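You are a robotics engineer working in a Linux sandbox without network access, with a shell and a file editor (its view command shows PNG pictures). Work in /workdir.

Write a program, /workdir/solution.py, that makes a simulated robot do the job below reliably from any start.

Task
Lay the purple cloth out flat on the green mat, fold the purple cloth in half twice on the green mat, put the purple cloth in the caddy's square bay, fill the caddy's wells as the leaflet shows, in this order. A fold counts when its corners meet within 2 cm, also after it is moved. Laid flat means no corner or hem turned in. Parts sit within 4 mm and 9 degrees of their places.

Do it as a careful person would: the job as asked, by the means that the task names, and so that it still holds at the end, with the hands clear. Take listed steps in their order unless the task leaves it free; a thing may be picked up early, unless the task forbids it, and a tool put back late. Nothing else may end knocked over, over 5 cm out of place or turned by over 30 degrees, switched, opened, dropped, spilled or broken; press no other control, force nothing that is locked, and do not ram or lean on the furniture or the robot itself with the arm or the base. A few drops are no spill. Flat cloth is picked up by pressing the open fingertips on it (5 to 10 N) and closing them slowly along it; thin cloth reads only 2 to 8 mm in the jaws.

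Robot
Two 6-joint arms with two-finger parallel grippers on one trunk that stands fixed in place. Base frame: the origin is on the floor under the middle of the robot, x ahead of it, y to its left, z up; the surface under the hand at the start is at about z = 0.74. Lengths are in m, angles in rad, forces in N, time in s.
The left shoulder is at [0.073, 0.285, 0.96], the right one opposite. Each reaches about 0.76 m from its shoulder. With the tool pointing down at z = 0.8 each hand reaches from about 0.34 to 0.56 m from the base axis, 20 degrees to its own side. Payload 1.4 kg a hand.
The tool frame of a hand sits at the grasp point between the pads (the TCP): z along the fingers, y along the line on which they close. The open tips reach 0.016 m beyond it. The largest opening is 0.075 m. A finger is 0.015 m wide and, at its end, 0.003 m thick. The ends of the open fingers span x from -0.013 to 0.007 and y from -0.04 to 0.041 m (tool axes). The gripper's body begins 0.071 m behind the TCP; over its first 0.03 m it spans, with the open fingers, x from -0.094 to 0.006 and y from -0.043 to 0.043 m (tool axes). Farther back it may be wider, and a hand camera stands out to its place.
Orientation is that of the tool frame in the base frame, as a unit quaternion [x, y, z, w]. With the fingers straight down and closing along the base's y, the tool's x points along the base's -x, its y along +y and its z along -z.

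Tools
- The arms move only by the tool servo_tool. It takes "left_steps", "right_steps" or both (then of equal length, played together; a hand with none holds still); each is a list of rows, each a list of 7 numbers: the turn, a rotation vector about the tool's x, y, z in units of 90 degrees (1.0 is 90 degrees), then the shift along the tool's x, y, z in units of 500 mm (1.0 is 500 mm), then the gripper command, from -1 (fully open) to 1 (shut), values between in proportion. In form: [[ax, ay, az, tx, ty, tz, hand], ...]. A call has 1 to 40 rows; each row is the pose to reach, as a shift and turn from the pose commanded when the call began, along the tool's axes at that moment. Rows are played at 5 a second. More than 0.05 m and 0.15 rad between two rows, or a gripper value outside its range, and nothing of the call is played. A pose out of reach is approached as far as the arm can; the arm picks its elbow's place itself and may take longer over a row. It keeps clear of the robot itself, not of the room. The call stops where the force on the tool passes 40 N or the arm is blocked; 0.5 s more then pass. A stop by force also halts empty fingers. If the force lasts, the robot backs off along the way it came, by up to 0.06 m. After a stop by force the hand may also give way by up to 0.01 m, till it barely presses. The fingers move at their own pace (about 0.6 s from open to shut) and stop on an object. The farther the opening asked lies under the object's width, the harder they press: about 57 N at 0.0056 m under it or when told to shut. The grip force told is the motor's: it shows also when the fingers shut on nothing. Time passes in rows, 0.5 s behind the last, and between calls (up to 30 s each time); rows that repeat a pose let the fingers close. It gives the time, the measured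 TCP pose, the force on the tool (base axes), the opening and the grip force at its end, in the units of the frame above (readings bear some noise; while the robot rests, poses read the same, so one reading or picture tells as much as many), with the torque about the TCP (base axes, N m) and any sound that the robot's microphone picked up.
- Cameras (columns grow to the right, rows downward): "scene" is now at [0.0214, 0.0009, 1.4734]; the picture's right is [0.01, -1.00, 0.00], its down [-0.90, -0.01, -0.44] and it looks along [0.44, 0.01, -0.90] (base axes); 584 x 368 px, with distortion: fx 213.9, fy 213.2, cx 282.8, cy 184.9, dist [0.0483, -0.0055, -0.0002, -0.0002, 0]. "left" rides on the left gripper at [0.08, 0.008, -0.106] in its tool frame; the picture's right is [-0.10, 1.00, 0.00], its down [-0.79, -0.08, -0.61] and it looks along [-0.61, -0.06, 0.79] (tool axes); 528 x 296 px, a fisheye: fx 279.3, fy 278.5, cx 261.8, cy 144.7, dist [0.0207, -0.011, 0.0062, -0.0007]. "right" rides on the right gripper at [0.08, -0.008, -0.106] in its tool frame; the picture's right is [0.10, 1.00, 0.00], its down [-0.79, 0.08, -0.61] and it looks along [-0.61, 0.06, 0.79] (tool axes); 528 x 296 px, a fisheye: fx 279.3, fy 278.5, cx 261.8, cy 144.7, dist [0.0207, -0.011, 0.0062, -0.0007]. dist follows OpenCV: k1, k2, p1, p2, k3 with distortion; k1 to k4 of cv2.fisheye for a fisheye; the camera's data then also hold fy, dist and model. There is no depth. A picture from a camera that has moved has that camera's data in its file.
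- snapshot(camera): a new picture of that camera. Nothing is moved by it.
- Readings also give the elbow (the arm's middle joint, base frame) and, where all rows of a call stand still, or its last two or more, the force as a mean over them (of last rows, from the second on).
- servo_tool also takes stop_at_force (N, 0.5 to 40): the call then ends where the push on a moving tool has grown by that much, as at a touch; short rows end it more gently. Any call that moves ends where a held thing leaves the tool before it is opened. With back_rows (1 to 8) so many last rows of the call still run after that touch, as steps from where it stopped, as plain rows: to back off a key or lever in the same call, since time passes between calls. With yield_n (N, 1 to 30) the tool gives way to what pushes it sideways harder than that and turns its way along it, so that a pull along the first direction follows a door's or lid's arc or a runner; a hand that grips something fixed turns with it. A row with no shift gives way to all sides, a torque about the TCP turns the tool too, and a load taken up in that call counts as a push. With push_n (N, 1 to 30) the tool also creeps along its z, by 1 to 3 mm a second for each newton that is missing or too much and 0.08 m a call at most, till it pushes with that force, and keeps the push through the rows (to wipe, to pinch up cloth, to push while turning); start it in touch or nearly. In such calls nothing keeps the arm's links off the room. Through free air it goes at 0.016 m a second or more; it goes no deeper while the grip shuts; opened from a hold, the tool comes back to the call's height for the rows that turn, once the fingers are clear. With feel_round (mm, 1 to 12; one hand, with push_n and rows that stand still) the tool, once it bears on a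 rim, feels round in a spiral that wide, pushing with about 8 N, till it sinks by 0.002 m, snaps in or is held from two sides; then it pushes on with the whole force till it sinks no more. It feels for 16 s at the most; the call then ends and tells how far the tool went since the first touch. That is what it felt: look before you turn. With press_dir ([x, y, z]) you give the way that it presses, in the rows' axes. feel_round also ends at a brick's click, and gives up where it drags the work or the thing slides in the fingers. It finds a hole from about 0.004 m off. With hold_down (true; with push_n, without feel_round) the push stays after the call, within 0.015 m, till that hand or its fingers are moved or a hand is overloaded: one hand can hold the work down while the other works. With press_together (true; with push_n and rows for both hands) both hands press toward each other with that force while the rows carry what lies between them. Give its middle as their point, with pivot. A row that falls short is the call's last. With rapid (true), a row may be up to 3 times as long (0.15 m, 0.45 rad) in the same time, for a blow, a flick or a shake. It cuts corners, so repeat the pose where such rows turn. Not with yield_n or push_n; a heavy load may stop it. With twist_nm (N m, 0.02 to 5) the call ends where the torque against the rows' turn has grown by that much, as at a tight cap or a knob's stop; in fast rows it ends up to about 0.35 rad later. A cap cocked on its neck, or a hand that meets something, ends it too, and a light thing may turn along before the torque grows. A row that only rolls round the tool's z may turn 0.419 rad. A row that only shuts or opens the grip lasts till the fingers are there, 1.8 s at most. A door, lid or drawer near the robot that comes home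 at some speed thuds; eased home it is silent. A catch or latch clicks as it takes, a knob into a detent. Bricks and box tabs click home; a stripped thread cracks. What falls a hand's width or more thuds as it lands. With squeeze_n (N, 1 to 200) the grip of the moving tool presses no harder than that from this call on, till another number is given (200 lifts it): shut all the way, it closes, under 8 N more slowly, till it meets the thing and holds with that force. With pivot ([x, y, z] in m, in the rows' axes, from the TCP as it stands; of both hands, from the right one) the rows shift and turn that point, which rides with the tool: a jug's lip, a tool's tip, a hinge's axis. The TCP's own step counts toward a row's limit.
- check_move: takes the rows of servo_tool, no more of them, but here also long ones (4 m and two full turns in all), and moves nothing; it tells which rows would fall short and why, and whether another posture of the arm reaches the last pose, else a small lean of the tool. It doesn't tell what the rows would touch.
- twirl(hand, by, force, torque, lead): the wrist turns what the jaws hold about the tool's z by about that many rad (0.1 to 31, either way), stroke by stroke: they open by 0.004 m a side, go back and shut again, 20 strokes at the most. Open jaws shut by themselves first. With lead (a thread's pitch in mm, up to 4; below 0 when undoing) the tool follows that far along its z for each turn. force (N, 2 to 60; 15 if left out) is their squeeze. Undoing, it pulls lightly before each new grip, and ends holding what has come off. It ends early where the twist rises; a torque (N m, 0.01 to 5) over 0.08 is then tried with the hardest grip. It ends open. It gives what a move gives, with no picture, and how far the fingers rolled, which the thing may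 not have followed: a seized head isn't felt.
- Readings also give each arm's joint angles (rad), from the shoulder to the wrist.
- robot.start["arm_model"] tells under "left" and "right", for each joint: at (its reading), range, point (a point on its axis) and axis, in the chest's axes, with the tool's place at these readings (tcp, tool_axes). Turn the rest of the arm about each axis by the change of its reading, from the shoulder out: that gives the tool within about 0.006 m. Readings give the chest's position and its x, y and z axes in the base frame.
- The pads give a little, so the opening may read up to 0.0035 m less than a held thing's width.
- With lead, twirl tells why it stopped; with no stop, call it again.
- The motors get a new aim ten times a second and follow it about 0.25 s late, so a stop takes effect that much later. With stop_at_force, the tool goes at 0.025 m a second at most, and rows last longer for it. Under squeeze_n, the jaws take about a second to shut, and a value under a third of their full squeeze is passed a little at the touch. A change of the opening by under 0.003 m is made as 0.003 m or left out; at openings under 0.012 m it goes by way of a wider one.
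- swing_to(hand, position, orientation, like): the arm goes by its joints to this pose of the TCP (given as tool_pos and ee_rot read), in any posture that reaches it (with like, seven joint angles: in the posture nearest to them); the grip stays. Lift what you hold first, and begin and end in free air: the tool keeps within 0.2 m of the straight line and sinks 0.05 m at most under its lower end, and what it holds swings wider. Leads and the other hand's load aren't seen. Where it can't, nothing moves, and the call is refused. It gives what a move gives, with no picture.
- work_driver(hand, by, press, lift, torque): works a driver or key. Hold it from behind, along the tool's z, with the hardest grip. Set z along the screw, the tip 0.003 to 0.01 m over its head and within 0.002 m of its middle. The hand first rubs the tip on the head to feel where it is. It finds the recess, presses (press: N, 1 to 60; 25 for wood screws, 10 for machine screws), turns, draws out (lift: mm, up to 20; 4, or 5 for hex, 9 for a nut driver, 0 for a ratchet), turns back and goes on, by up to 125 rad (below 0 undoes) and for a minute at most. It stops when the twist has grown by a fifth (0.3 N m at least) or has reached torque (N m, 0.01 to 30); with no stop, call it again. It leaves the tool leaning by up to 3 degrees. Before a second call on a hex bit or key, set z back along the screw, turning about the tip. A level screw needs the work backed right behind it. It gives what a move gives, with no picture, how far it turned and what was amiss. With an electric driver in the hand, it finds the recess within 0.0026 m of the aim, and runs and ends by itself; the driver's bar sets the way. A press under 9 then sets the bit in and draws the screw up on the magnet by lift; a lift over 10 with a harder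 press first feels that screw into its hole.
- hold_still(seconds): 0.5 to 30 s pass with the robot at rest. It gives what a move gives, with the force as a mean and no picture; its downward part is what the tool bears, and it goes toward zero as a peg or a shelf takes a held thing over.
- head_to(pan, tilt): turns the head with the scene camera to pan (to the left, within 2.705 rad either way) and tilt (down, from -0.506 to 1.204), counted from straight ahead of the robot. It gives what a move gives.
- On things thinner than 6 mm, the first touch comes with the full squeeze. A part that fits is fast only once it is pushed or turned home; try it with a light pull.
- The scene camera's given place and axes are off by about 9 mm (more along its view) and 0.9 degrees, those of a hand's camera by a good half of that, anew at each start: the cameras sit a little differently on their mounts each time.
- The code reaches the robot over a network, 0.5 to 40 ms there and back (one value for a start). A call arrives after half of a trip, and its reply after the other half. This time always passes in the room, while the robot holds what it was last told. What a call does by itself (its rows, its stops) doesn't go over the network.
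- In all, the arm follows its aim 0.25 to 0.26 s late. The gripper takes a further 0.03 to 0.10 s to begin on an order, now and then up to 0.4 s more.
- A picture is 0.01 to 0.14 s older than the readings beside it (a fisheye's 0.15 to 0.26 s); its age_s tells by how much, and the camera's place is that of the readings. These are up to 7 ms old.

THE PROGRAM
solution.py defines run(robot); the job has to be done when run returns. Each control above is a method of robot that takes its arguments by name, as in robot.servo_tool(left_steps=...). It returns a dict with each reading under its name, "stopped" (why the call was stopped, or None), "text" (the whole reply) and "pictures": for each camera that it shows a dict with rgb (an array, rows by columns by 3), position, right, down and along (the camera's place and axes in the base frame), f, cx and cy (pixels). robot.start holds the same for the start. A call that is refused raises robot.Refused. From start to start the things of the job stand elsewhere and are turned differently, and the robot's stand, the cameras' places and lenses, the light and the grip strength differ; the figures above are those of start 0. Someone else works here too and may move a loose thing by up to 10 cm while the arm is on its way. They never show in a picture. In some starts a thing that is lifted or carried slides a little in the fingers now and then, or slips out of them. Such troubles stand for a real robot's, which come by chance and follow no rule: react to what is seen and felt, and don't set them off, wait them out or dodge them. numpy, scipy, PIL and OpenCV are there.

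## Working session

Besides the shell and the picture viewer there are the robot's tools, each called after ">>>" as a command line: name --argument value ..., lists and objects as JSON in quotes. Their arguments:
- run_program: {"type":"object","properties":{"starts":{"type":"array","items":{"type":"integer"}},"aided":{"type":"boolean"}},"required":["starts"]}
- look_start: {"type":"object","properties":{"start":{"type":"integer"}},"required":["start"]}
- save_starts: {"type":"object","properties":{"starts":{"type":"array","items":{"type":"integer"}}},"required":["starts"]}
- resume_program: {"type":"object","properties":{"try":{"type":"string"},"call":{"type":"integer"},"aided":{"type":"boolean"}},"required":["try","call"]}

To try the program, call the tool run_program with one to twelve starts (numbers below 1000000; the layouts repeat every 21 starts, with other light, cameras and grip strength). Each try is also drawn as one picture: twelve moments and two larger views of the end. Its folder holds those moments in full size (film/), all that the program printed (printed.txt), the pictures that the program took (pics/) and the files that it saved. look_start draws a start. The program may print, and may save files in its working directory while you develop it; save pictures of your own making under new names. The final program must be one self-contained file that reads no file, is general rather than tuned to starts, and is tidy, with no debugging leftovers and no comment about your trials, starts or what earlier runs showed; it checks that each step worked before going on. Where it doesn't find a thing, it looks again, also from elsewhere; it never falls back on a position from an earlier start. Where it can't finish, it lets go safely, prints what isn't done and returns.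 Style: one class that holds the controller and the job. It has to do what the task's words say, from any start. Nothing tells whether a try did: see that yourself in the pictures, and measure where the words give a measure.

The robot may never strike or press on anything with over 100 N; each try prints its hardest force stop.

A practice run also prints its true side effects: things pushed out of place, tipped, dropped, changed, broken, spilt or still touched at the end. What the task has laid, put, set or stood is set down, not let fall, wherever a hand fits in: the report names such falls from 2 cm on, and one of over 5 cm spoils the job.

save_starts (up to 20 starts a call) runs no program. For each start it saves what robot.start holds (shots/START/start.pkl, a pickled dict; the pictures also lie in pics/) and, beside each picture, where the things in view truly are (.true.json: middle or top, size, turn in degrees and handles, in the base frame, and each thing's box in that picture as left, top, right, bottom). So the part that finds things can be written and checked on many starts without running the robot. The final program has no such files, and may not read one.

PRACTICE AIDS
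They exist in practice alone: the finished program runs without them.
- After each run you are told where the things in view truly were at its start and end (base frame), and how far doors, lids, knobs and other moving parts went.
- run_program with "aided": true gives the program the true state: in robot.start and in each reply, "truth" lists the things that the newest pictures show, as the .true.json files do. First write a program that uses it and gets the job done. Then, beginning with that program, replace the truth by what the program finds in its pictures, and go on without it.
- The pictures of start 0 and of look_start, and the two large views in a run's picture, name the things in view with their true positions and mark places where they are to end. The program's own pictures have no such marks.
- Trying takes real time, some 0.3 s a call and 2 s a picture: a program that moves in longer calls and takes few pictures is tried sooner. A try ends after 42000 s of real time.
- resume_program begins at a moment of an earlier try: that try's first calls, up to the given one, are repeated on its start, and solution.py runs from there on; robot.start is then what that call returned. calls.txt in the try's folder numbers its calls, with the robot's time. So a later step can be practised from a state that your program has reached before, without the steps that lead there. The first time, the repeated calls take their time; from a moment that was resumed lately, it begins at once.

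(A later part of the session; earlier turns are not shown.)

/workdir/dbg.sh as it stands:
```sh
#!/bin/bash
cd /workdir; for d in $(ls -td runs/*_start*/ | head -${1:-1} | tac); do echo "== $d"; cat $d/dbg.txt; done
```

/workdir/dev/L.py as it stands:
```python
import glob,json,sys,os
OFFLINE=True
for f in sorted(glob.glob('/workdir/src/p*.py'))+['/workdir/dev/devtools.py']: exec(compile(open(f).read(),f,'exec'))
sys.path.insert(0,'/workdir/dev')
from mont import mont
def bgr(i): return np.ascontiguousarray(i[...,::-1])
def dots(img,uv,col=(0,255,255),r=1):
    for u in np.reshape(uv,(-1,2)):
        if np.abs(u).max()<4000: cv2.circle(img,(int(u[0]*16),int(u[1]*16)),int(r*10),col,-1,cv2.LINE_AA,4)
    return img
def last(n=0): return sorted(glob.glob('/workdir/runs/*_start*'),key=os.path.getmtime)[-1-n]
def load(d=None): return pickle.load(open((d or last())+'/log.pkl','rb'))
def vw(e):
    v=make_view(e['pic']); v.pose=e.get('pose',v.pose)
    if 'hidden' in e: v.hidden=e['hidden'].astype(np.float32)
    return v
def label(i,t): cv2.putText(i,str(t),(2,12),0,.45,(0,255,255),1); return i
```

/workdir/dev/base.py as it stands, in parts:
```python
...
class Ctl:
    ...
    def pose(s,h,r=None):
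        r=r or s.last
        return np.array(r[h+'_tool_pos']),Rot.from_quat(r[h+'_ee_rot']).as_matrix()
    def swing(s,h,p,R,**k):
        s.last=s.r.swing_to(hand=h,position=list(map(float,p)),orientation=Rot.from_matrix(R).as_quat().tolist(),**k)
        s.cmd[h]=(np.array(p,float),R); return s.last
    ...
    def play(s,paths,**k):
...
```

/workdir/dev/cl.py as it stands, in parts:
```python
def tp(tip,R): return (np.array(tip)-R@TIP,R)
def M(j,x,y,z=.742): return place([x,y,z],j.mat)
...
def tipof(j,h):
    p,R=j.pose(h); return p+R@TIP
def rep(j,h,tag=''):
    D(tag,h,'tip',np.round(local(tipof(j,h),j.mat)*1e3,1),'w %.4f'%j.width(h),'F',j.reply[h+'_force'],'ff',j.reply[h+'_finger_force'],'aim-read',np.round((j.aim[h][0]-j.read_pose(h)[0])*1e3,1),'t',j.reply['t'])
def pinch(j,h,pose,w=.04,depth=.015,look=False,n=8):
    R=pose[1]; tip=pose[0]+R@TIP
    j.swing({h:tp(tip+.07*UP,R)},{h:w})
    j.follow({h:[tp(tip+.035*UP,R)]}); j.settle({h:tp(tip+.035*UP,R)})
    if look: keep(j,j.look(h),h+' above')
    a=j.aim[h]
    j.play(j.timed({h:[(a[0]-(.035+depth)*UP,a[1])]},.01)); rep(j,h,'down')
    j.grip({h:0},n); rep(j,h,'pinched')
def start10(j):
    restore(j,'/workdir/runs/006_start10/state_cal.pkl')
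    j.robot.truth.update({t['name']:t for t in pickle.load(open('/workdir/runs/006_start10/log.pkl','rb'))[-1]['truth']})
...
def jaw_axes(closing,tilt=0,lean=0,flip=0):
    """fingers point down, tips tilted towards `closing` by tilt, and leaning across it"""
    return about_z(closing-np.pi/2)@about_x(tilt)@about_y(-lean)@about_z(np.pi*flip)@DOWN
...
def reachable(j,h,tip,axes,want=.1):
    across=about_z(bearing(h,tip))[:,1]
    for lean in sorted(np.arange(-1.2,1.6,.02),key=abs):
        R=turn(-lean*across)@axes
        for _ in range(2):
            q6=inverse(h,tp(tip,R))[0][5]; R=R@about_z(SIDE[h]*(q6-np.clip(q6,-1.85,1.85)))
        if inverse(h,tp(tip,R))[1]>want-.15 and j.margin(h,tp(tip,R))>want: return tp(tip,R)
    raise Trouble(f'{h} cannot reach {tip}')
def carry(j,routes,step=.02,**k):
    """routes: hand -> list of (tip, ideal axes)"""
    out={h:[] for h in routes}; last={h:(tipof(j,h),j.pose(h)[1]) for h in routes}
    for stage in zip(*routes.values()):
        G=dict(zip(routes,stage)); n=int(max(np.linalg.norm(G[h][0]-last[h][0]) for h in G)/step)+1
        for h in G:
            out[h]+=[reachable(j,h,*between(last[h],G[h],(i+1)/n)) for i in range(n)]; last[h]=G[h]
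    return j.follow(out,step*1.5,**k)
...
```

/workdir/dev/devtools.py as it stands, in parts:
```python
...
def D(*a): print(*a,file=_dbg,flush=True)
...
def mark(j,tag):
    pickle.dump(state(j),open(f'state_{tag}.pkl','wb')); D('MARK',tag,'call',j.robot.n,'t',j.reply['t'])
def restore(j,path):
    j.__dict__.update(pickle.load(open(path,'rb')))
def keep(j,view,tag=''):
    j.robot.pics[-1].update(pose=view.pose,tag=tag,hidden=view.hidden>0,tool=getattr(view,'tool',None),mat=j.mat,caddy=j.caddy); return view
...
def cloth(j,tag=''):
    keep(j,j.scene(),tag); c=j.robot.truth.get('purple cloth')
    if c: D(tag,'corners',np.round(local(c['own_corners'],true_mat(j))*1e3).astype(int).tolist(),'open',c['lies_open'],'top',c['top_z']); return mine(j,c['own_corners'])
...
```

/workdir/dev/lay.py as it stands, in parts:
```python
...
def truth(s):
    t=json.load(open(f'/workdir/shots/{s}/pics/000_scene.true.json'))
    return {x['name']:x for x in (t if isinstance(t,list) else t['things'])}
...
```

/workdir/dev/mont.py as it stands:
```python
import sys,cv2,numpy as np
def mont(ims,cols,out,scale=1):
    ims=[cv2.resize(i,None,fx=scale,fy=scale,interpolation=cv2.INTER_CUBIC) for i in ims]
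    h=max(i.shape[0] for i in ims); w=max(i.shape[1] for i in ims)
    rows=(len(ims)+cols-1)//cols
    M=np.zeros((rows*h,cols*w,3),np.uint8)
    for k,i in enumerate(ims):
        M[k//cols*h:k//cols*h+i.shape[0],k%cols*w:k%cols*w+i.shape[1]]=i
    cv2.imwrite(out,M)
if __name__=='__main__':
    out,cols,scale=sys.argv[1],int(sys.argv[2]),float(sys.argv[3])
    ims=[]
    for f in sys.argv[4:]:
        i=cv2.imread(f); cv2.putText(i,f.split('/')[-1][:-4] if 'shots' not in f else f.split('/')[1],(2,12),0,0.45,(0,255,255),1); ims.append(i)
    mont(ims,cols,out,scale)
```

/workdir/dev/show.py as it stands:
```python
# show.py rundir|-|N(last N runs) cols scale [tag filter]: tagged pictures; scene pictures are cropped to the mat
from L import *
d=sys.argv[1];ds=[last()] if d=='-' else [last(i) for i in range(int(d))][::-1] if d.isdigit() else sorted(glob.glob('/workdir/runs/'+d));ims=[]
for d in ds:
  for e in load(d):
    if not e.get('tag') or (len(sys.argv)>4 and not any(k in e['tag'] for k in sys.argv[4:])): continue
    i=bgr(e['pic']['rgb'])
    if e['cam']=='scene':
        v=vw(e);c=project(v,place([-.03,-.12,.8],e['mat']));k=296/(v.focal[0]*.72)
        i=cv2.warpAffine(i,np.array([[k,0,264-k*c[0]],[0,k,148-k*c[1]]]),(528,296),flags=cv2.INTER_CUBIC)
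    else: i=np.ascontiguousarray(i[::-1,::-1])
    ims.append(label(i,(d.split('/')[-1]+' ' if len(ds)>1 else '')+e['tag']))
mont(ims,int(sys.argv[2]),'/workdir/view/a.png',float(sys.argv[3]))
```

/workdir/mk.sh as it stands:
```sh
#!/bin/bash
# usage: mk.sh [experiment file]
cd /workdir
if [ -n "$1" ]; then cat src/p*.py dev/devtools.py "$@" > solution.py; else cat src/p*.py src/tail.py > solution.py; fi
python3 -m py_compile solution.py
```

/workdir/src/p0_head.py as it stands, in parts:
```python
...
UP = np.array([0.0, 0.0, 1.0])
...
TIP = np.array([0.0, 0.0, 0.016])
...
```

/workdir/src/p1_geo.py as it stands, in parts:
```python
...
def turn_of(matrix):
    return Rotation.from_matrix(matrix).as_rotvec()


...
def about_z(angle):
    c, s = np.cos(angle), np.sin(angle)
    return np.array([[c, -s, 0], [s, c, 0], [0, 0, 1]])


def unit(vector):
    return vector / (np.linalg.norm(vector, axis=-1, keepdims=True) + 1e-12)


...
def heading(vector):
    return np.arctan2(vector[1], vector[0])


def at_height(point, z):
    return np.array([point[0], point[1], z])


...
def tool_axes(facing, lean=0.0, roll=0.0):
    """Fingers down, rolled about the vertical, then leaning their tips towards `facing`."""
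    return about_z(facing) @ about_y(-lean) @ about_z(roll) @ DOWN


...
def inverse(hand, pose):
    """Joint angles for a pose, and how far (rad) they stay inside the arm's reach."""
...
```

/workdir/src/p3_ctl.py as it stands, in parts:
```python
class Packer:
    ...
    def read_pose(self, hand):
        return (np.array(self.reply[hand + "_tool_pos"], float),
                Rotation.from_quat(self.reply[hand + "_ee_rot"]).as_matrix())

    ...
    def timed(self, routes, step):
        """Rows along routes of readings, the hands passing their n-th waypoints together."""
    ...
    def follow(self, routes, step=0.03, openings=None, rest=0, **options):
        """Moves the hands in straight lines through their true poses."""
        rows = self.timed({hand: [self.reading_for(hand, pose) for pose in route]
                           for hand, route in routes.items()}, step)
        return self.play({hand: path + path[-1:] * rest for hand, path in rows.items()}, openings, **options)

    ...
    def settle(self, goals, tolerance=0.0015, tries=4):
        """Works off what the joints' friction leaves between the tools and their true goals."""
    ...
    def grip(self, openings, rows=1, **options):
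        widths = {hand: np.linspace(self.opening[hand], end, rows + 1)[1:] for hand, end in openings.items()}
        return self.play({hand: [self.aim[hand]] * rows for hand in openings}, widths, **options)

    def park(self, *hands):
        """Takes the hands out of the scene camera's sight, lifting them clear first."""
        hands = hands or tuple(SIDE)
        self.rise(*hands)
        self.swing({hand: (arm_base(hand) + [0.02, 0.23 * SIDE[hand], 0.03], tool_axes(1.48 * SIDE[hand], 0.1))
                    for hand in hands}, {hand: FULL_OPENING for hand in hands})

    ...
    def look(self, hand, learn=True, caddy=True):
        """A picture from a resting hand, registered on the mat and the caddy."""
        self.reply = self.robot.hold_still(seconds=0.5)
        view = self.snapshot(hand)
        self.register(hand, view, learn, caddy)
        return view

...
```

View /workdir/view/a.png

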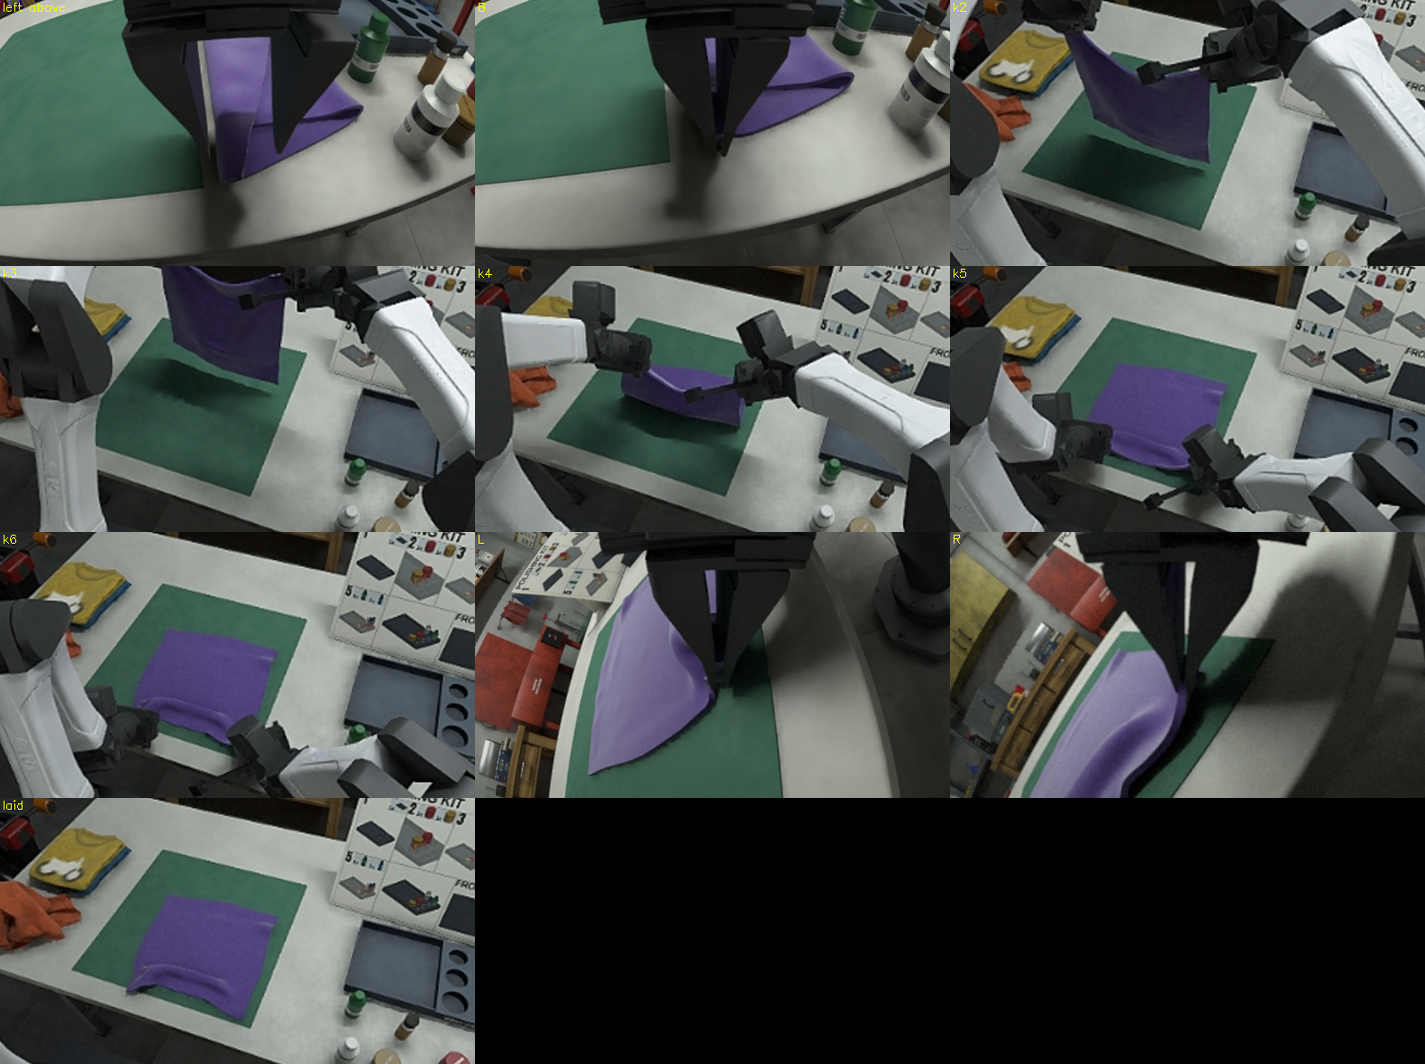

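```bash
cd /workdir; sed -n '1,3p;34,38p;72,75p' runs/011_start10/calls.txt | cut -c1-200; cd dev; cat > lag.py <<'E'
from L import *
for m in pickle.load(open(last()+'/moves.pkl','rb')):
    if m['hand']!=sys.argv[1]: continue
    h=m['hand']; qa=inverse(h,m['aim'])[0]; qr=inverse(h,m['read'])[0]; q0=inverse(h,m['before'][0])[0]; r0=inverse(h,m['before'][1])[0]
    f=lambda x: ' '.join('%5d'%v for v in np.round(x*1e3))
    print('%3d %2d dcmd'%(m['n'],len(m['path'])),f(qa-q0),' lag',f(qa-qr),' F',m['F'])
E
python3 lag.py right
```

```text
1 3.5 s servo_tool
2 4.7 s head_to
3 4.7 s snapshot
34 54.3 s servo_tool
35 54.3 s snapshot
36 60.1 s servo_tool
37 61.4 s servo_tool
38 62.1 s servo_tool
72 104.3 s servo_tool
73 104.3 s snapshot
74 106.7 s servo_tool
75 107.5 s servo_tool
  1 26 dcmd  1845  1225 -1165  -438  -604   487  lag     3    15    -5    -5   -11     9  F [2.3, 0.6, 0.2]
  2  4 dcmd     1    62   139  -201     0     1  lag     0    17     7    -9   -10     8  F [-3.3, -1.0, 1.2]
  3  1 dcmd     0    15     9   -11    -9     9  lag     0    12    16   -15   -13    13  F [-1.4, -0.4, 0.8]
  6  5 dcmd    -1    51    15   -77     8   -10  lag     0    18     0    -5    -5     2  F [-2.3, -1.0, 1.0]
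  7  1 dcmd     0    17     1    -6    -4     2  lag     0    28     1    -3    -2     1  F [-4.2, -2.4, 2.0]
  8  1 dcmd     0    11    -1     3     3    -1  lag     0    34     3     7     6    -1  F [-0.1, 0.4, 3.2]
  9  1 dcmd     0     6     3    10     8    -2  lag     0    38     7    16    15    -3  F [-3.9, -1.5, 4.6]
 10  1 dcmd     0     5     4     8     9    -2  lag    -1    43    12    23    21    -7  F [-2.9, -1.8, 4.5]
 11  6 dcmd    41    -9   -64   -12     2    47  lag     5     7   -10     5     7     6  F [-4.3, -1.8, 0.9]
 12  1 dcmd     5     7    -9     5     7     6  lag     3    19   -24    14     7     3  F [1.6, 0.6, -1.6]
 13  1 dcmd    -2    12   -16     9    -1    -3  lag     3    19    -7     4     8     2  F [0.5, 0.2, -0.1]
 14  1 dcmd    -1    -1    19   -11     1    -1  lag     1    18    -3     1     7     1  F [-3.2, -1.6, 1.9]
 15  4 dcmd     4   -34   -10    25    -5     5  lag     4   -14    -8    13     4     4  F [2.3, 0.4, -1.2]
 16  1 dcmd     4   -11   -13    16     5     4  lag     6   -24    -2    -2     8     9  F [4.5, 1.1, -1.6]
 17  1 dcmd     1   -11     7   -16     4     4  lag     3   -23     0    -4     6     2  F [5.1, 1.7, -1.2]
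 18  1 dcmd    -3    -2     6    -5    -3    -6  lag     1   -19     0     0     4    -4  F [8.1, 3.5, -0.7]
 19  1 dcmd    -2     3     2     4    -2    -6  lag     0   -15    -5     7     3    -8  F [2.6, 0.6, -0.6]
 20  3 dcmd    22    35   -47    18     6    27  lag     2    19   -20    11     6     4  F [-4.8, -1.3, 0.2]
 21  1 dcmd     2    18   -19    11     6     4  lag     3    21   -22    21     7     2  F [-5.2, -1.5, 0.9]
 22  1 dcmd     1     2    -3     9     1    -2  lag     3    12    -2     6    10     3  F [-0.5, 0.4, 0.4]
 23  4 dcmd     0     0     0     0     0     0  lag     3     5    11    -6     8     3  F [-1.1, -0.5, -0.4]
 33  6 dcmd    44  -143  -112   238    19  -204  lag     3   -17   -17     3     6   -13  F [3.9, 1.3, -1.1]
 34 11 dcmd    97  -263    72   121   238   710  lag     6   -20   -15    17    11    16  F [2.7, 1.1, -0.2]
 35 10 dcmd   319  -153    -3    -4   504   811  lag     4   -17    -3   -12    10    13  F [2.7, 2.3, 0.6]
 36  1 dcmd     2    75  -194   120     1     1  lag     8    29   -28    12    12    19  F [-2.7, -3.7, -2.5]
 37  2 dcmd     3    32     0    14     1     6  lag     4    20   -19     6     8    14  F [0.6, -0.3, 1.0]
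 39  9 dcmd  -202   104   149  -709   -62  -162  lag    -4     3     7   -38    -2    -4  F [-0.1, -0.2, -0.5]
 40  1 dcmd    -4    51  -109    58    -4    -1  lag    -3     8     5   -14    -3    -1  F [-5.8, -4.1, -2.5]
 41  1 dcmd     1    -4    13    18     0     2  lag    -5     5     7    -3    -7    -1  F [-0.1, -0.7, -0.8]
 43 11 dcmd   169  -174   601    14    74   157  lag     4   -10   -11    21     5     7  F [3.6, 2.6, 0.1]
 44  1 dcmd     4    -8   -15    24     3     3  lag     7    -9   -25    30    11    11  F [1.2, 0.8, -1.0]
 45  1 dcmd     3     1   -14     8     6     4  lag     6    -8   -23    19     9     9  F [2.5, 4.5, -0.4]
 47  9 dcmd   206    17   555  -512   117    -4  lag     4    13    10     1     3   -12  F [0.7, -0.9, 1.0]
 48  1 dcmd     3     9    40   -48     2     3  lag     6    11     4     1     7    -8  F [1.0, 0.5, 1.6]
 49  1 dcmd     3    -1    -7     0     4     3  lag     8    10    -4     4    12    -3  F [-0.8, -3.5, 0.9]
 51  2 dcmd    55    23    98  -190    77    -4  lag     6    15     7   -11     8   -11  F [-0.3, -1.8, 1.6]
 52  1 dcmd     4    15    19   -33     3     3  lag     5    22    12    -5     8    -8  F [0.5, 0.0, 2.1]
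 53  1 dcmd    -1     6     6     6     0     3  lag     1    20    13    17     9    -9  F [0.1, 0.4, 1.9]
 54  1 dcmd    -4    -1     1    22     1    -1  lag     1    20    11    34    13    -8  F [-1.2, 0.4, 1.7]
 60  3 dcmd     0     0     0     0     0     0  lag     0    18    10    50    -3   -11  F [-2.8, -2.5, 5.8]
 61  5 dcmd    28   -32    15   -54    42    41  lag     0     0     0     0     0     0  F [3.0, 3.4, -1.0]
 62  5 dcmd    -5  -361  -157   514    -3    -4  lag    -8   -45    34   -57     9     0  F [0.6, 2.2, -1.5]
 63 31 dcmd -2637  -583   170  1053  -452 -1923  lag   -72     8   109   -69   -48   -42  F [0.9, -0.1, -0.8]
```

```bash
cd /workdir; cat > dev/e8.py <<'E'
def experiment(j):
    start10(j); h='left'
    j.swing({h:(np.array([.4,.3,.9]),tool_axes(0))})
    def probe(tag,a,b,R,n=38):
        p,A=j.aim[h]; P=[tp(a+(b-a)*i/n,R) for i in range(n+1)]
        rows=[np.r_[turn_of(A.T@q[1])/(np.pi/2),A.T@(q[0]-p)/.5,-1].tolist() for q in P]
        r=j.robot.check_move(left_steps=rows); D(tag,r['text'][:330].replace('\n',' | ')); return r
    for y in (0.05,.55):
      for z in (.745,):
        for nm,R in [('cam-x',jaw_axes(1.57)),('cam+y',jaw_axes(0)),('cam-y',jaw_axes(3.14)),('tilt',jaw_axes(0,.7,0,int(y>.3)))]:
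            if (nm=='cam+y' and y>.3) or (nm=='cam-y' and y<.3): continue
            r=probe(f'y{y} z{z} {nm}',np.array([.4,y,z]),np.array([.02,y,z]),R)
    D(list(r))
    for z in (.745,.85,.95): probe(f'y.3 z{z}',np.array([.4,.3,z]),np.array([.02,.3,z]),jaw_axes(1.57))
    for z in (.85,.95,1.0): probe(f'y0 z{z}',np.array([.4,.0,z]),np.array([.02,.0,z]),jaw_axes(1.57))
    p,R=j.read_pose(h); t=j.reply['t']
    j.reply=j.robot.swing_to(hand=h,position=(p+[0,0,.02]).tolist(),orientation=Rotation.from_matrix(R).as_quat().tolist(),like=list(j.reply[h+'_joint angles'])); D(j.reply['t']-t,j.read_pose(h)[0]-p,j.reply['text'][:300])
E
./mk.sh dev/cl.py dev/e8.py
```

```text
(no output)
```

>>> resume_program --try "runs/006_start10" --call 35

```text
start 10: the program ran to its end; ended at 58 s after 14 calls; force stops 0; side effects: none; picture: runs/012_start10/film.png
truly, at the start (base frame, m): purple cloth middle [0.482, 0.069, 0.749], its own corners [[0.571, 0.008, 0.762], [0.306, 0.12, 0.766], [0.362, 0.109, 0.748], [0.652, 0.096, 0.743]], 43% lying open; green mat top [0.548, 0.356, 0.741], turned -93.0 degrees; caddy's square bay top [0.554, -0.123, 0.745], turned -93.0 degrees; wax tin middle [0.314, -0.125, 0.76], turned -27.0 degrees; chrome paste tin middle [0.35, -0.248, 0.76], turned -39.0 degrees; alloy polish bottle middle [0.312, -0.05, 0.782], turned 32.0 degrees; touch-up paint bottle middle [0.354, -0.328, 0.77], turned 153.0 degrees; visor spray bottle middle [0.404, -0.327, 0.785], turned -62.0 degrees; saddle soap bottle middle [0.417, -0.05, 0.78], turned 150.0 degrees; spoke brush middle [0.394, -0.154, 0.777], turned 117.0 degrees; caddy middle [0.551, -0.184, 0.755], turned -93.0 degrees; polishing kit leaflet middle [0.779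, -0.16, 0.873], turned -96.0 degrees
truly, at the end (base frame, m): purple cloth middle [0.482, 0.069, 0.749], its own corners [[0.571, 0.008, 0.762], [0.306, 0.12, 0.766], [0.362, 0.109, 0.748], [0.652, 0.096, 0.743]], 43% lying open; green mat top [0.548, 0.356, 0.741], turned -93.0 degrees; caddy's square bay top [0.554, -0.123, 0.745], turned -93.0 degrees; wax tin middle [0.314, -0.125, 0.76], turned -27.0 degrees; chrome paste tin middle [0.35, -0.248, 0.76], turned -39.0 degrees; alloy polish bottle middle [0.312, -0.05, 0.782], turned 32.0 degrees; touch-up paint bottle middle [0.354, -0.328, 0.77], turned 153.0 degrees; visor spray bottle middle [0.404, -0.327, 0.785], turned -62.0 degrees; saddle soap bottle middle [0.417, -0.05, 0.78], turned 150.0 degrees; spoke brush middle [0.394, -0.154, 0.777], turned 117.0 degrees
```

```bash
cd /workdir; ./dbg.sh
```

```text
== runs/012_start10/
y0.05 z0.745 cam-x left hand would fall short: row 25, 26, 27, 28, 29, 30, 31, 32, 33, 34, 35, 36, 37, 38, 39 (row 25: the arm would meet the robot's body; short by 0.011 m and 0.0 rad; no clear posture reaches the last pose from here)
y0.05 z0.745 cam+y left hand would fall short: row 19, 20, 21, 22, 23, 24, 25, 26, 27, 28, 29, 30, 31, 32, 33, 34, 35, 36, 37, 38, 39 (row 19: the arm would meet the robot's body; short by 0.009 m and 0.0 rad; no clear posture reaches the last pose from here)
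y0.05 z0.745 tilt left hand would fall short: row 12, 13, 14, 15, 16, 17, 18, 19, 20, 21, 22, 23, 24, 25, 26, 27, 28, 29, 30, 31, 32, 33, 34, 35, 36, 37, 38, 39 (row 12: the arm would meet the robot's body; short by 0.005 m and 0.0 rad; no clear posture reaches the last pose from here)
y0.55 z0.745 cam-x every row is in reach
y0.55 z0.745 cam-y every row is in reach
y0.55 z0.745 tilt every row is in reach
['stopped', 'text', 'every row is in reach', 'pictures']
y.3 z0.745 left hand would fall short: row 21, 22, 23, 24, 25, 26, 27, 28, 29, 30, 31, 32, 33, 34, 35, 36, 37, 38, 39 (row 21: the arm would meet the robot's body; short by 0.006 m and 0.0 rad; no clear posture reaches the last pose from here)
y.3 z0.85 left hand would fall short: row 19, 20, 21, 22, 23, 24, 25, 26, 27, 28, 29, 30, 31, 32, 33, 34, 35, 36, 37, 38, 39 (row 19: the arm would meet the robot's body; short by 0.005 m and 0.0 rad; no clear posture reaches the last pose from here)
y.3 z0.95 left hand would fall short: row 28, 29, 30, 31, 32, 33, 34, 35, 36, 37, 38, 39 (row 28: the arm would meet the robot's body; short by 0.013 m and 0.0 rad; no clear posture reaches the last pose from here)
y0 z0.85 left hand would fall short: row 25, 26, 27, 28, 29, 30, 31, 32, 33, 34, 35, 36, 37, 38, 39 (row 25: the arm would meet the robot's body; short by 0.011 m and 0.0 rad; no clear posture reaches the last pose from here)
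y0 z0.95 left hand would fall short: row 1, 2, 3, 4, 5, 33, 34, 35, 36, 37, 38, 39 (row 1: joint 4 at its end (1 is at the shoulder); short by 0.045 m and 0.0 rad; no clear posture reaches the last pose from here; it does with the tool turned by [-0.524, 0.0, 0.0] rad about the base axes)
y0 z1.0 left hand would fall short: row 1, 2, 3, 4, 5, 6, 7, 8, 9, 10, 11, 12, 13, 14, 15, 16, 17, 33, 34, 35, 36, 37, 38, 39 (row 1: joint 4 at its end (1 is at the shoulder); short by 0.107 m and 0.017 rad; no clear posture reaches the last pose from here; it does with the tool turned by [-0.524, 0.0, 0.0] rad about the base axes)
0.8999999999999986 [-0.0028 -0.0002  0.0126] t: 58.4
left_tool_pos: [0.4011, 0.3073, 0.9123]
left_ee_rot: [0.003, 1.0, -0.008, -0.027]
left_force: [-1.0, -0.1, -0.5]
left_wrist_torque: [0.01, -0.04, 0.03]
left_gripper_width: 0.075
left_finger_force: 0.0
left_joint angles: [-0.024, 0.513, 0.0, 1.457, 1.227, 1.555, -0.031]
left_elbow: [0.21, 0.3
MARK end call 14 t 58.4
```

```bash
cd /workdir; cat >> dev/cl.py <<'E'
def back(j,run,tag):
    restore(j,f'/workdir/runs/{run}/state_{tag}.pkl')
    for e in pickle.load(open(f'/workdir/runs/{run}/log.pkl','rb')): j.robot.truth.update({t['name']:t for t in e['truth'] or [] if 'cloth' not in t['name']})
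def arc(a,b,hgt,n=12):
    return [a+(b-a)*(1-np.cos(t))/2+UP*hgt*np.sin(t) for t in np.linspace(0,np.pi,n+1)[1:]]
E
cat > dev/e9.py <<'E'
def experiment(j):
    back(j,'011_start10','hang'); y=j.mat[2]
    for k,(z,ang,c,tr,tl) in enumerate([(1.06,-1.57,(.10,-.055),.9,.7),(.9,-1.57,(-.04,-.055),.7,.7),(.77,-1.57,(-.175,-.055),.5,.5),(.75,-1.57,(-.19,-.055),.5,.5)]):
        d=about_z(y+ang)[:,0]*.14; m=M(j,*c,z)
        carry(j,{'right':[(m+d,jaw_axes(y+ang+2.1,tr))],'left':[(m-d,jaw_axes(y+ang+1.4,tl))]})
        j.settle({'right':tp(m+d,j.pose('right')[1]),'left':tp(m-d,j.pose('left')[1])},.004,1)
    cloth(j,'k%d'%k); rep(j,'left'); rep(j,'right')
    j.grip({'left':.03,'right':.03},3)
    j.park(); A,B,C,Dd=cloth(j,'laid'); mark(j,'laid')
    # single-hand fold, left edge to right edge
    h='left'; s=(B+C)/2; t=(A+Dd)/2; d=unit(at_height(t-s,0)); c=heading(d)
    pinch(j,h,reachable(j,h,at_height(s+.012*d,.742),jaw_axes(c+np.pi)),w=.04,depth=.005,n=6,look=True)
    R=j.pose(h)[1]; P=arc(at_height(s+.012*d,.745),at_height(t-.012*d,.755),.11)
    for i in range(4):
        carry(j,{h:[(p,R) for p in P[3*i:3*i+3]]}); cloth(j,'f%d'%i); keep(j,j.look(h),'h%d'%i if i in (1,3) else '')
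    j.grip({h:.03},3); j.park(h); cloth(j,'fold1')
E
./mk.sh dev/cl.py dev/e9.py
```

```text
(no output)
```

>>> resume_program --try "runs/011_start10" --call 73 --aided true

```text
start 10: the program ran to its end; ended at 161 s after 42 calls; force stops 0; side effects: none; picture: runs/013_start10/film.png
truly, at the start (base frame, m): purple cloth middle [0.482, 0.069, 0.749], its own corners [[0.571, 0.008, 0.762], [0.306, 0.12, 0.766], [0.362, 0.109, 0.748], [0.652, 0.096, 0.743]], 43% lying open; green mat top [0.548, 0.356, 0.741], turned -93.0 degrees; caddy's square bay top [0.554, -0.123, 0.745], turned -93.0 degrees; wax tin middle [0.314, -0.125, 0.76], turned -27.0 degrees; chrome paste tin middle [0.35, -0.248, 0.76], turned -39.0 degrees; alloy polish bottle middle [0.312, -0.05, 0.782], turned 32.0 degrees; touch-up paint bottle middle [0.354, -0.328, 0.77], turned 153.0 degrees; visor spray bottle middle [0.404, -0.327, 0.785], turned -62.0 degrees; saddle soap bottle middle [0.417, -0.05, 0.78], turned 150.0 degrees; spoke brush middle [0.394, -0.154, 0.777], turned 117.0 degrees; caddy middle [0.551, -0.184, 0.755], turned -93.0 degrees; polishing kit leaflet middle [0.779, -0.16, 0.873], turned -96.0 degrees
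truly, at the end (base frame, m): purple cloth middle [0.487, 0.233, 0.751], its own corners [[0.331, 0.164, 0.748], [0.471, 0.28, 0.762], [0.506, 0.271, 0.758], [0.63, 0.161, 0.744]], 46% lying open; green mat top [0.548, 0.356, 0.741], turned -93.0 degrees; caddy's square bay top [0.554, -0.123, 0.745], turned -93.0 degrees; wax tin middle [0.314, -0.125, 0.76], turned -27.0 degrees; chrome paste tin middle [0.35, -0.248, 0.76], turned -39.0 degrees; alloy polish bottle middle [0.312, -0.05, 0.782], turned 32.0 degrees; touch-up paint bottle middle [0.354, -0.328, 0.77], turned 153.0 degrees; visor spray bottle middle [0.404, -0.327, 0.785], turned -62.0 degrees; saddle soap bottle middle [0.417, -0.05, 0.78], turned 150.0 degrees; spoke brush middle [0.394, -0.154, 0.777], turned 117.0 degrees; orange t-shirt middle [0.423, 0.751, 0.778], its own corners (two of the hem, then the upper outer ends) [[0.349, 0.754, 0.741], [0.421, 0.764, 0.741], [0.472, 0.653, 0.741], [0.377, 0.836, 0.741]], the middle of its top edge [0.501, 0.737, 0.747], 19% lying open
```

```bash
cd /workdir; ./dbg.sh; cd dev; python3 show.py - 3 0.9
```

```text
== runs/013_start10/
k3 corners [[-181, -197, 772], [-203, 93, 775], [83, 108, 744], [91, -194, 744]] open 0.98 top 0.78
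 left tip [-189.2   86.5  751.1] w 0.0029 F [0.7, -1.6, 1.3] ff 19.8 aim-read [-7.3 -0.6 -5.5] t 116.3
 right tip [-187.6 -188.8  757.6] w 0.0024 F [-0.1, 0.4, 0.7] ff 37.8 aim-read [ -5.3  -8.4 -17.1] t 116.3
laid corners [[-207, -203, 748], [-218, 88, 746], [83, 107, 744], [91, -194, 744]] open 1.0 top 0.751
MARK laid call 13 t 126.6
down left tip [-62.7  88.  743.5] w 0.0396 F [-1.5, -0.3, 4.7] ff 0.1 aim-read [ -4.2  -0.6 -10.6] t 135.4
pinched left tip [-62.9  84.4 743.9] w 0.0057 F [-0.8, -1.0, 3.1] ff 7.2 aim-read [ -3.9   2.8 -11.1] t 143.0
f0 corners [[-207, -203, 748], [-176, 94, 746], [33, 99, 744], [92, -190, 744]] open 0.88 top 0.83
f1 corners [[-207, -203, 748], [-84, -4, 745], [-37, -14, 752], [92, -191, 744]] open 0.63 top 0.865
f2 corners [[-207, -203, 748], [-73, -61, 767], [-40, -74, 762], [92, -191, 744]] open 0.46 top 0.851
f3 corners [[-207, -203, 748], [-74, -78, 762], [-38, -87, 758], [92, -191, 744]] open 0.45 top 0.783
fold1 corners [[-207, -203, 748], [-73, -80, 762], [-38, -87, 758], [92, -191, 744]] open 0.46 top 0.786
MARK end call 42 t 160.7
```

View /workdir/view/a.png

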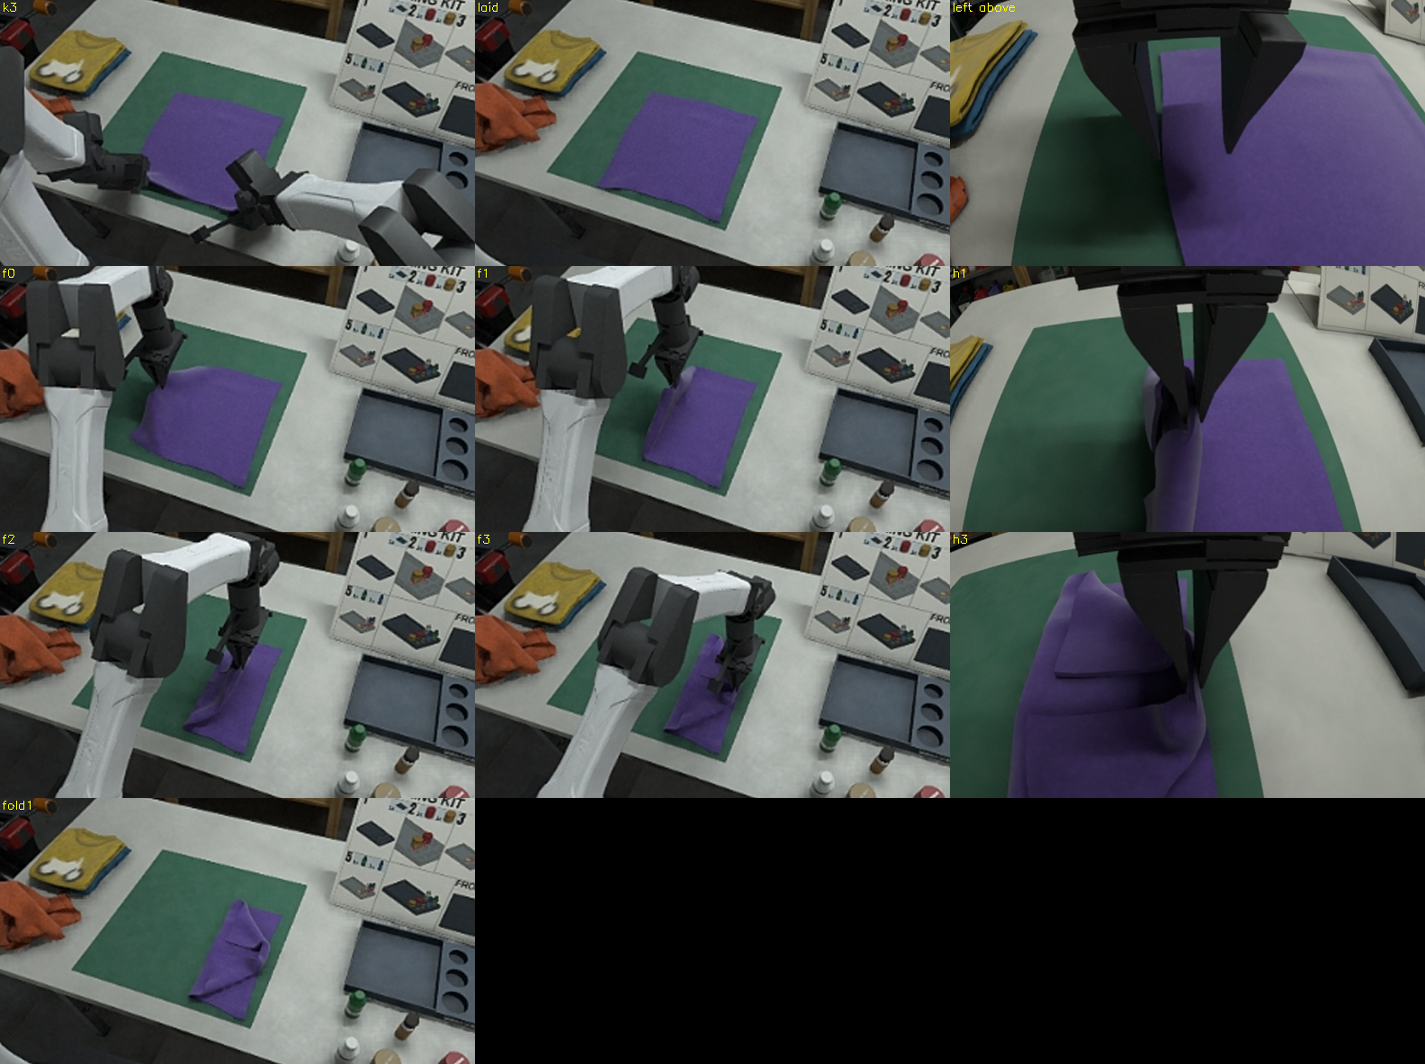

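```bash
cd /workdir; cat >> dev/cl.py <<'E'
def pinch2(j,P,w=.035,depth=.006,n=5,look=True):
    T={h:(p[0]+p[1]@TIP,p[1]) for h,p in P.items()}
    j.swing({h:reachable(j,h,t+.08*UP,R) for h,(t,R) in T.items()},{h:w for h in P})
    G={h:tp(t+.025*UP,R) for h,(t,R) in T.items()}
    j.follow({h:[g] for h,g in G.items()}); j.settle(G,.002,2)
    for h in P: v=j.look(h); keep(j,v,h+' above' if look else '')
    j.settle(G,.002,2)
    j.play(j.timed({h:[(j.aim[h][0]-(tipof(j,h)[2]-T[h][0][2]+depth)*UP,j.aim[h][1])] for h in P},.01))
    for h in P: rep(j,h,'down')
    j.play({h:[(j.aim[h][0]-1e-4*(i+1)*UP,j.aim[h][1]) for i in range(n+3)] for h in P},{h:np.r_[np.linspace(w,0,n+1)[1:],0,0,0] for h in P})
    for h in P: rep(j,h,'pinched')
E
cat > dev/e10.py <<'E'
def experiment(j):
    back(j,'013_start10','laid'); y=j.mat[2]
    A,B,C,Dd=cloth(j,'')
    ex,ey=about_z(y).T[:2]
    a=at_height(A+.011*ex+.012*ey,.742); b=at_height(B+.011*ex-.012*ey,.742)
    Ra,Rb=jaw_axes(y+.5),jaw_axes(y-.3,0,0,1)
    pinch2(j,{'right':reachable(j,'right',a,Ra),'left':reachable(j,'left',b,Rb)})
    def both(x,z,t=.3,y0=-.05):
        G={'right':M(j,x,y0-.138,z),'left':M(j,x,y0+.138,z)}
        carry(j,{'right':[(G['right'],jaw_axes(y+.5,t))],'left':[(G['left'],jaw_axes(y-.3,t,0,1))]})
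        j.settle({h:tp(G[h],j.pose(h)[1]) for h in G},.004,1)
    both(-.19,.8); keep(j,j.look('left'),'L'); keep(j,j.look('right'),'R')
    both(-.15,1.06); both(-.21,1.06); cloth(j,'hang'); mark(j,'hang')
    both(-.05,.90); A,B,C,Dd=cloth(j,'half')
    G={'right':at_height(Dd+.015*ex+.012*ey,.755),'left':at_height(C+.015*ex-.012*ey,.755)}
    RR={'right':jaw_axes(y+.5,.4),'left':jaw_axes(y-.3,.4,0,1)}
    carry(j,{h:[(G[h]+.06*ex+.07*UP,RR[h]),(G[h]+.02*UP,RR[h]),(G[h],RR[h])] for h in G}); j.settle({h:tp(G[h],j.pose(h)[1]) for h in G},.003,2)
    cloth(j,''); keep(j,j.look('left'),'L'); keep(j,j.look('right'),'R'); rep(j,'left'); rep(j,'right')
    j.grip({'left':.025,'right':.025},2)
    j.park(); A,B,C,Dd=cloth(j,'fold1'); mark(j,'fold1')
    h='left'; s=(B+C)/2; t=(A+Dd)/2; d=unit(at_height(t-s,0)); c=heading(d); o=.055*np.cross(UP,d)
    pinch2(j,{h:reachable(j,h,at_height(s+o+.012*d,.742),jaw_axes(c+np.pi))},w=.045,look=False)
    R=j.pose(h)[1]; P=arc(at_height(s+o+.012*d,.745),at_height(t+o-.012*d,.765),.11)
    for i in range(4):
        carry(j,{h:[(p,R) for p in P[3*i:3*i+3]]}); cloth(j,''); keep(j,j.look(h),'h%d'%i if i in (1,3) else '')
    j.grip({h:.03},3); j.park(h); cloth(j,'fold2')
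E
./mk.sh dev/cl.py dev/e10.py
```

```text
(no output)
```

>>> resume_program --try "runs/013_start10" --call 86 --aided true

```text
start 10: the program ran to its end; ended at 212 s after 65 calls; force stops 0; side effects: none; picture: runs/014_start10/film.png
truly, at the start (base frame, m): purple cloth middle [0.482, 0.069, 0.749], its own corners [[0.571, 0.008, 0.762], [0.306, 0.12, 0.766], [0.362, 0.109, 0.748], [0.652, 0.096, 0.743]], 43% lying open; green mat top [0.548, 0.356, 0.741], turned -93.0 degrees; caddy's square bay top [0.554, -0.123, 0.745], turned -93.0 degrees; wax tin middle [0.314, -0.125, 0.76], turned -27.0 degrees; chrome paste tin middle [0.35, -0.248, 0.76], turned -39.0 degrees; alloy polish bottle middle [0.312, -0.05, 0.782], turned 32.0 degrees; touch-up paint bottle middle [0.354, -0.328, 0.77], turned 153.0 degrees; visor spray bottle middle [0.404, -0.327, 0.785], turned -62.0 degrees; saddle soap bottle middle [0.417, -0.05, 0.78], turned 150.0 degrees; spoke brush middle [0.394, -0.154, 0.777], turned 117.0 degrees; caddy middle [0.551, -0.184, 0.755], turned -93.0 degrees; polishing kit leaflet middle [0.779, -0.16, 0.873], turned -96.0 degrees
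truly, at the end (base frame, m): purple cloth middle [0.393, 0.436, 0.758], its own corners [[0.374, 0.49, 0.751], [0.333, 0.545, 0.757], [0.328, 0.543, 0.744], [0.46, 0.303, 0.744]], 34% lying open; green mat top [0.548, 0.356, 0.741], turned -93.0 degrees; caddy's square bay top [0.554, -0.123, 0.745], turned -93.0 degrees; wax tin middle [0.314, -0.125, 0.76], turned -27.0 degrees; chrome paste tin middle [0.35, -0.248, 0.76], turned -39.0 degrees; alloy polish bottle middle [0.312, -0.05, 0.782], turned 32.0 degrees; touch-up paint bottle middle [0.354, -0.328, 0.77], turned 153.0 degrees; visor spray bottle middle [0.404, -0.327, 0.785], turned -62.0 degrees; saddle soap bottle middle [0.417, -0.05, 0.78], turned 150.0 degrees; spoke brush middle [0.394, -0.154, 0.777], turned 117.0 degrees; orange t-shirt middle [0.423, 0.751, 0.778], its own corners (two of the hem, then the upper outer ends) [[0.349, 0.754, 0.741], [0.421, 0.764, 0.741], [0.472, 0.653, 0.741], [0.377, 0.836, 0.741]], the middle of its top edge [0.501, 0.737, 0.747], 19% lying open
```

```bash
cd /workdir; ./dbg.sh; cd dev; python3 show.py - 3 0.9
```

```text
== runs/014_start10/
 corners [[-207, -203, 748], [-218, 88, 746], [83, 107, 744], [91, -194, 744]] open 1.0 top 0.751
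down right tip [-198.  -191.7  746.5] w 0.0350 F [0.1, 0.2, 0.7] ff 0.1 aim-read [-2.9  0.4 -5. ] t 139.9
down left tip [-205.4   75.5  743.8] w 0.0345 F [-1.7, 1.4, 5.4] ff 0.0 aim-read [ -2.3  -3.9 -11.5] t 139.9
pinched right tip [-197.5 -189.3  747.1] w 0.0022 F [1.5, 1.2, 0.5] ff 33.9 aim-read [-3.6 -1.7 -6.6] t 147.8
pinched left tip [-199.4   74.   743.3] w 0.0033 F [0.0, 1.3, 6.8] ff 48.3 aim-read [ -7.9  -2.2 -11.7] t 147.8
  ! 13 servo_tool stopped in row 4 (right hand): the held thing left the tool; the commanded pose is now the measured one []
hang corners [[-288, 129, 816], [-213, 95, 1065], [-259, 132, 779], [-83, -59, 744]] open 0.23 top 1.069
MARK hang call 23 t 159.0
half corners [[-177, 125, 753], [-53, 96, 907], [-225, 175, 759], [-85, -57, 744]] open 0.37 top 0.913
 corners [[-179, 125, 751], [-213, 170, 762], [-229, 176, 744], [-85, -57, 744]] open 0.34 top 0.788
 left tip [-211.1  162.8  755.4] w 0.0033 F [0.4, 0.1, 0.6] ff 47.3 aim-read [-0.  -3.  -4.1] t 170.5
 right tip [-70.8 -46.4 750.7] w 0.0000 F [-1.1, -2.0, 0.3] ff 11.3 aim-read [-1.1 -1.4 -7.8] t 170.5
fold1 corners [[-180, 125, 751], [-220, 177, 756], [-228, 176, 745], [-85, -57, 744]] open 0.34 top 0.788
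MARK fold1 call 38 t 186.6
down left tip [-170.9  196.3  747.2] w 0.0451 F [-1.1, -1.4, 5.5] ff 0.4 aim-read [ -4.7  -1.1 -18. ] t 192.9
pinched left tip [-169.9  198.5  741. ] w 0.0000 F [0.7, -1.2, 2.4] ff 38.9 aim-read [ -5.6  -3.2 -12.6] t 195.6
 corners [[-180, 125, 751], [-224, 178, 758], [-229, 176, 744], [-85, -57, 744]] open 0.34 top 0.789
 corners [[-180, 125, 751], [-224, 178, 758], [-229, 176, 744], [-85, -57, 744]] open 0.34 top 0.789
 corners [[-180, 125, 751], [-224, 178, 758], [-229, 176, 744], [-85, -57, 744]] open 0.34 top 0.789
 corners [[-180, 125, 751], [-224, 178, 758], [-229, 176, 744], [-85, -57, 744]] open 0.34 top 0.789
fold2 corners [[-180, 125, 751], [-224, 178, 757], [-229, 176, 744], [-85, -57, 744]] open 0.34 top 0.788
MARK end call 65 t 211.8
```

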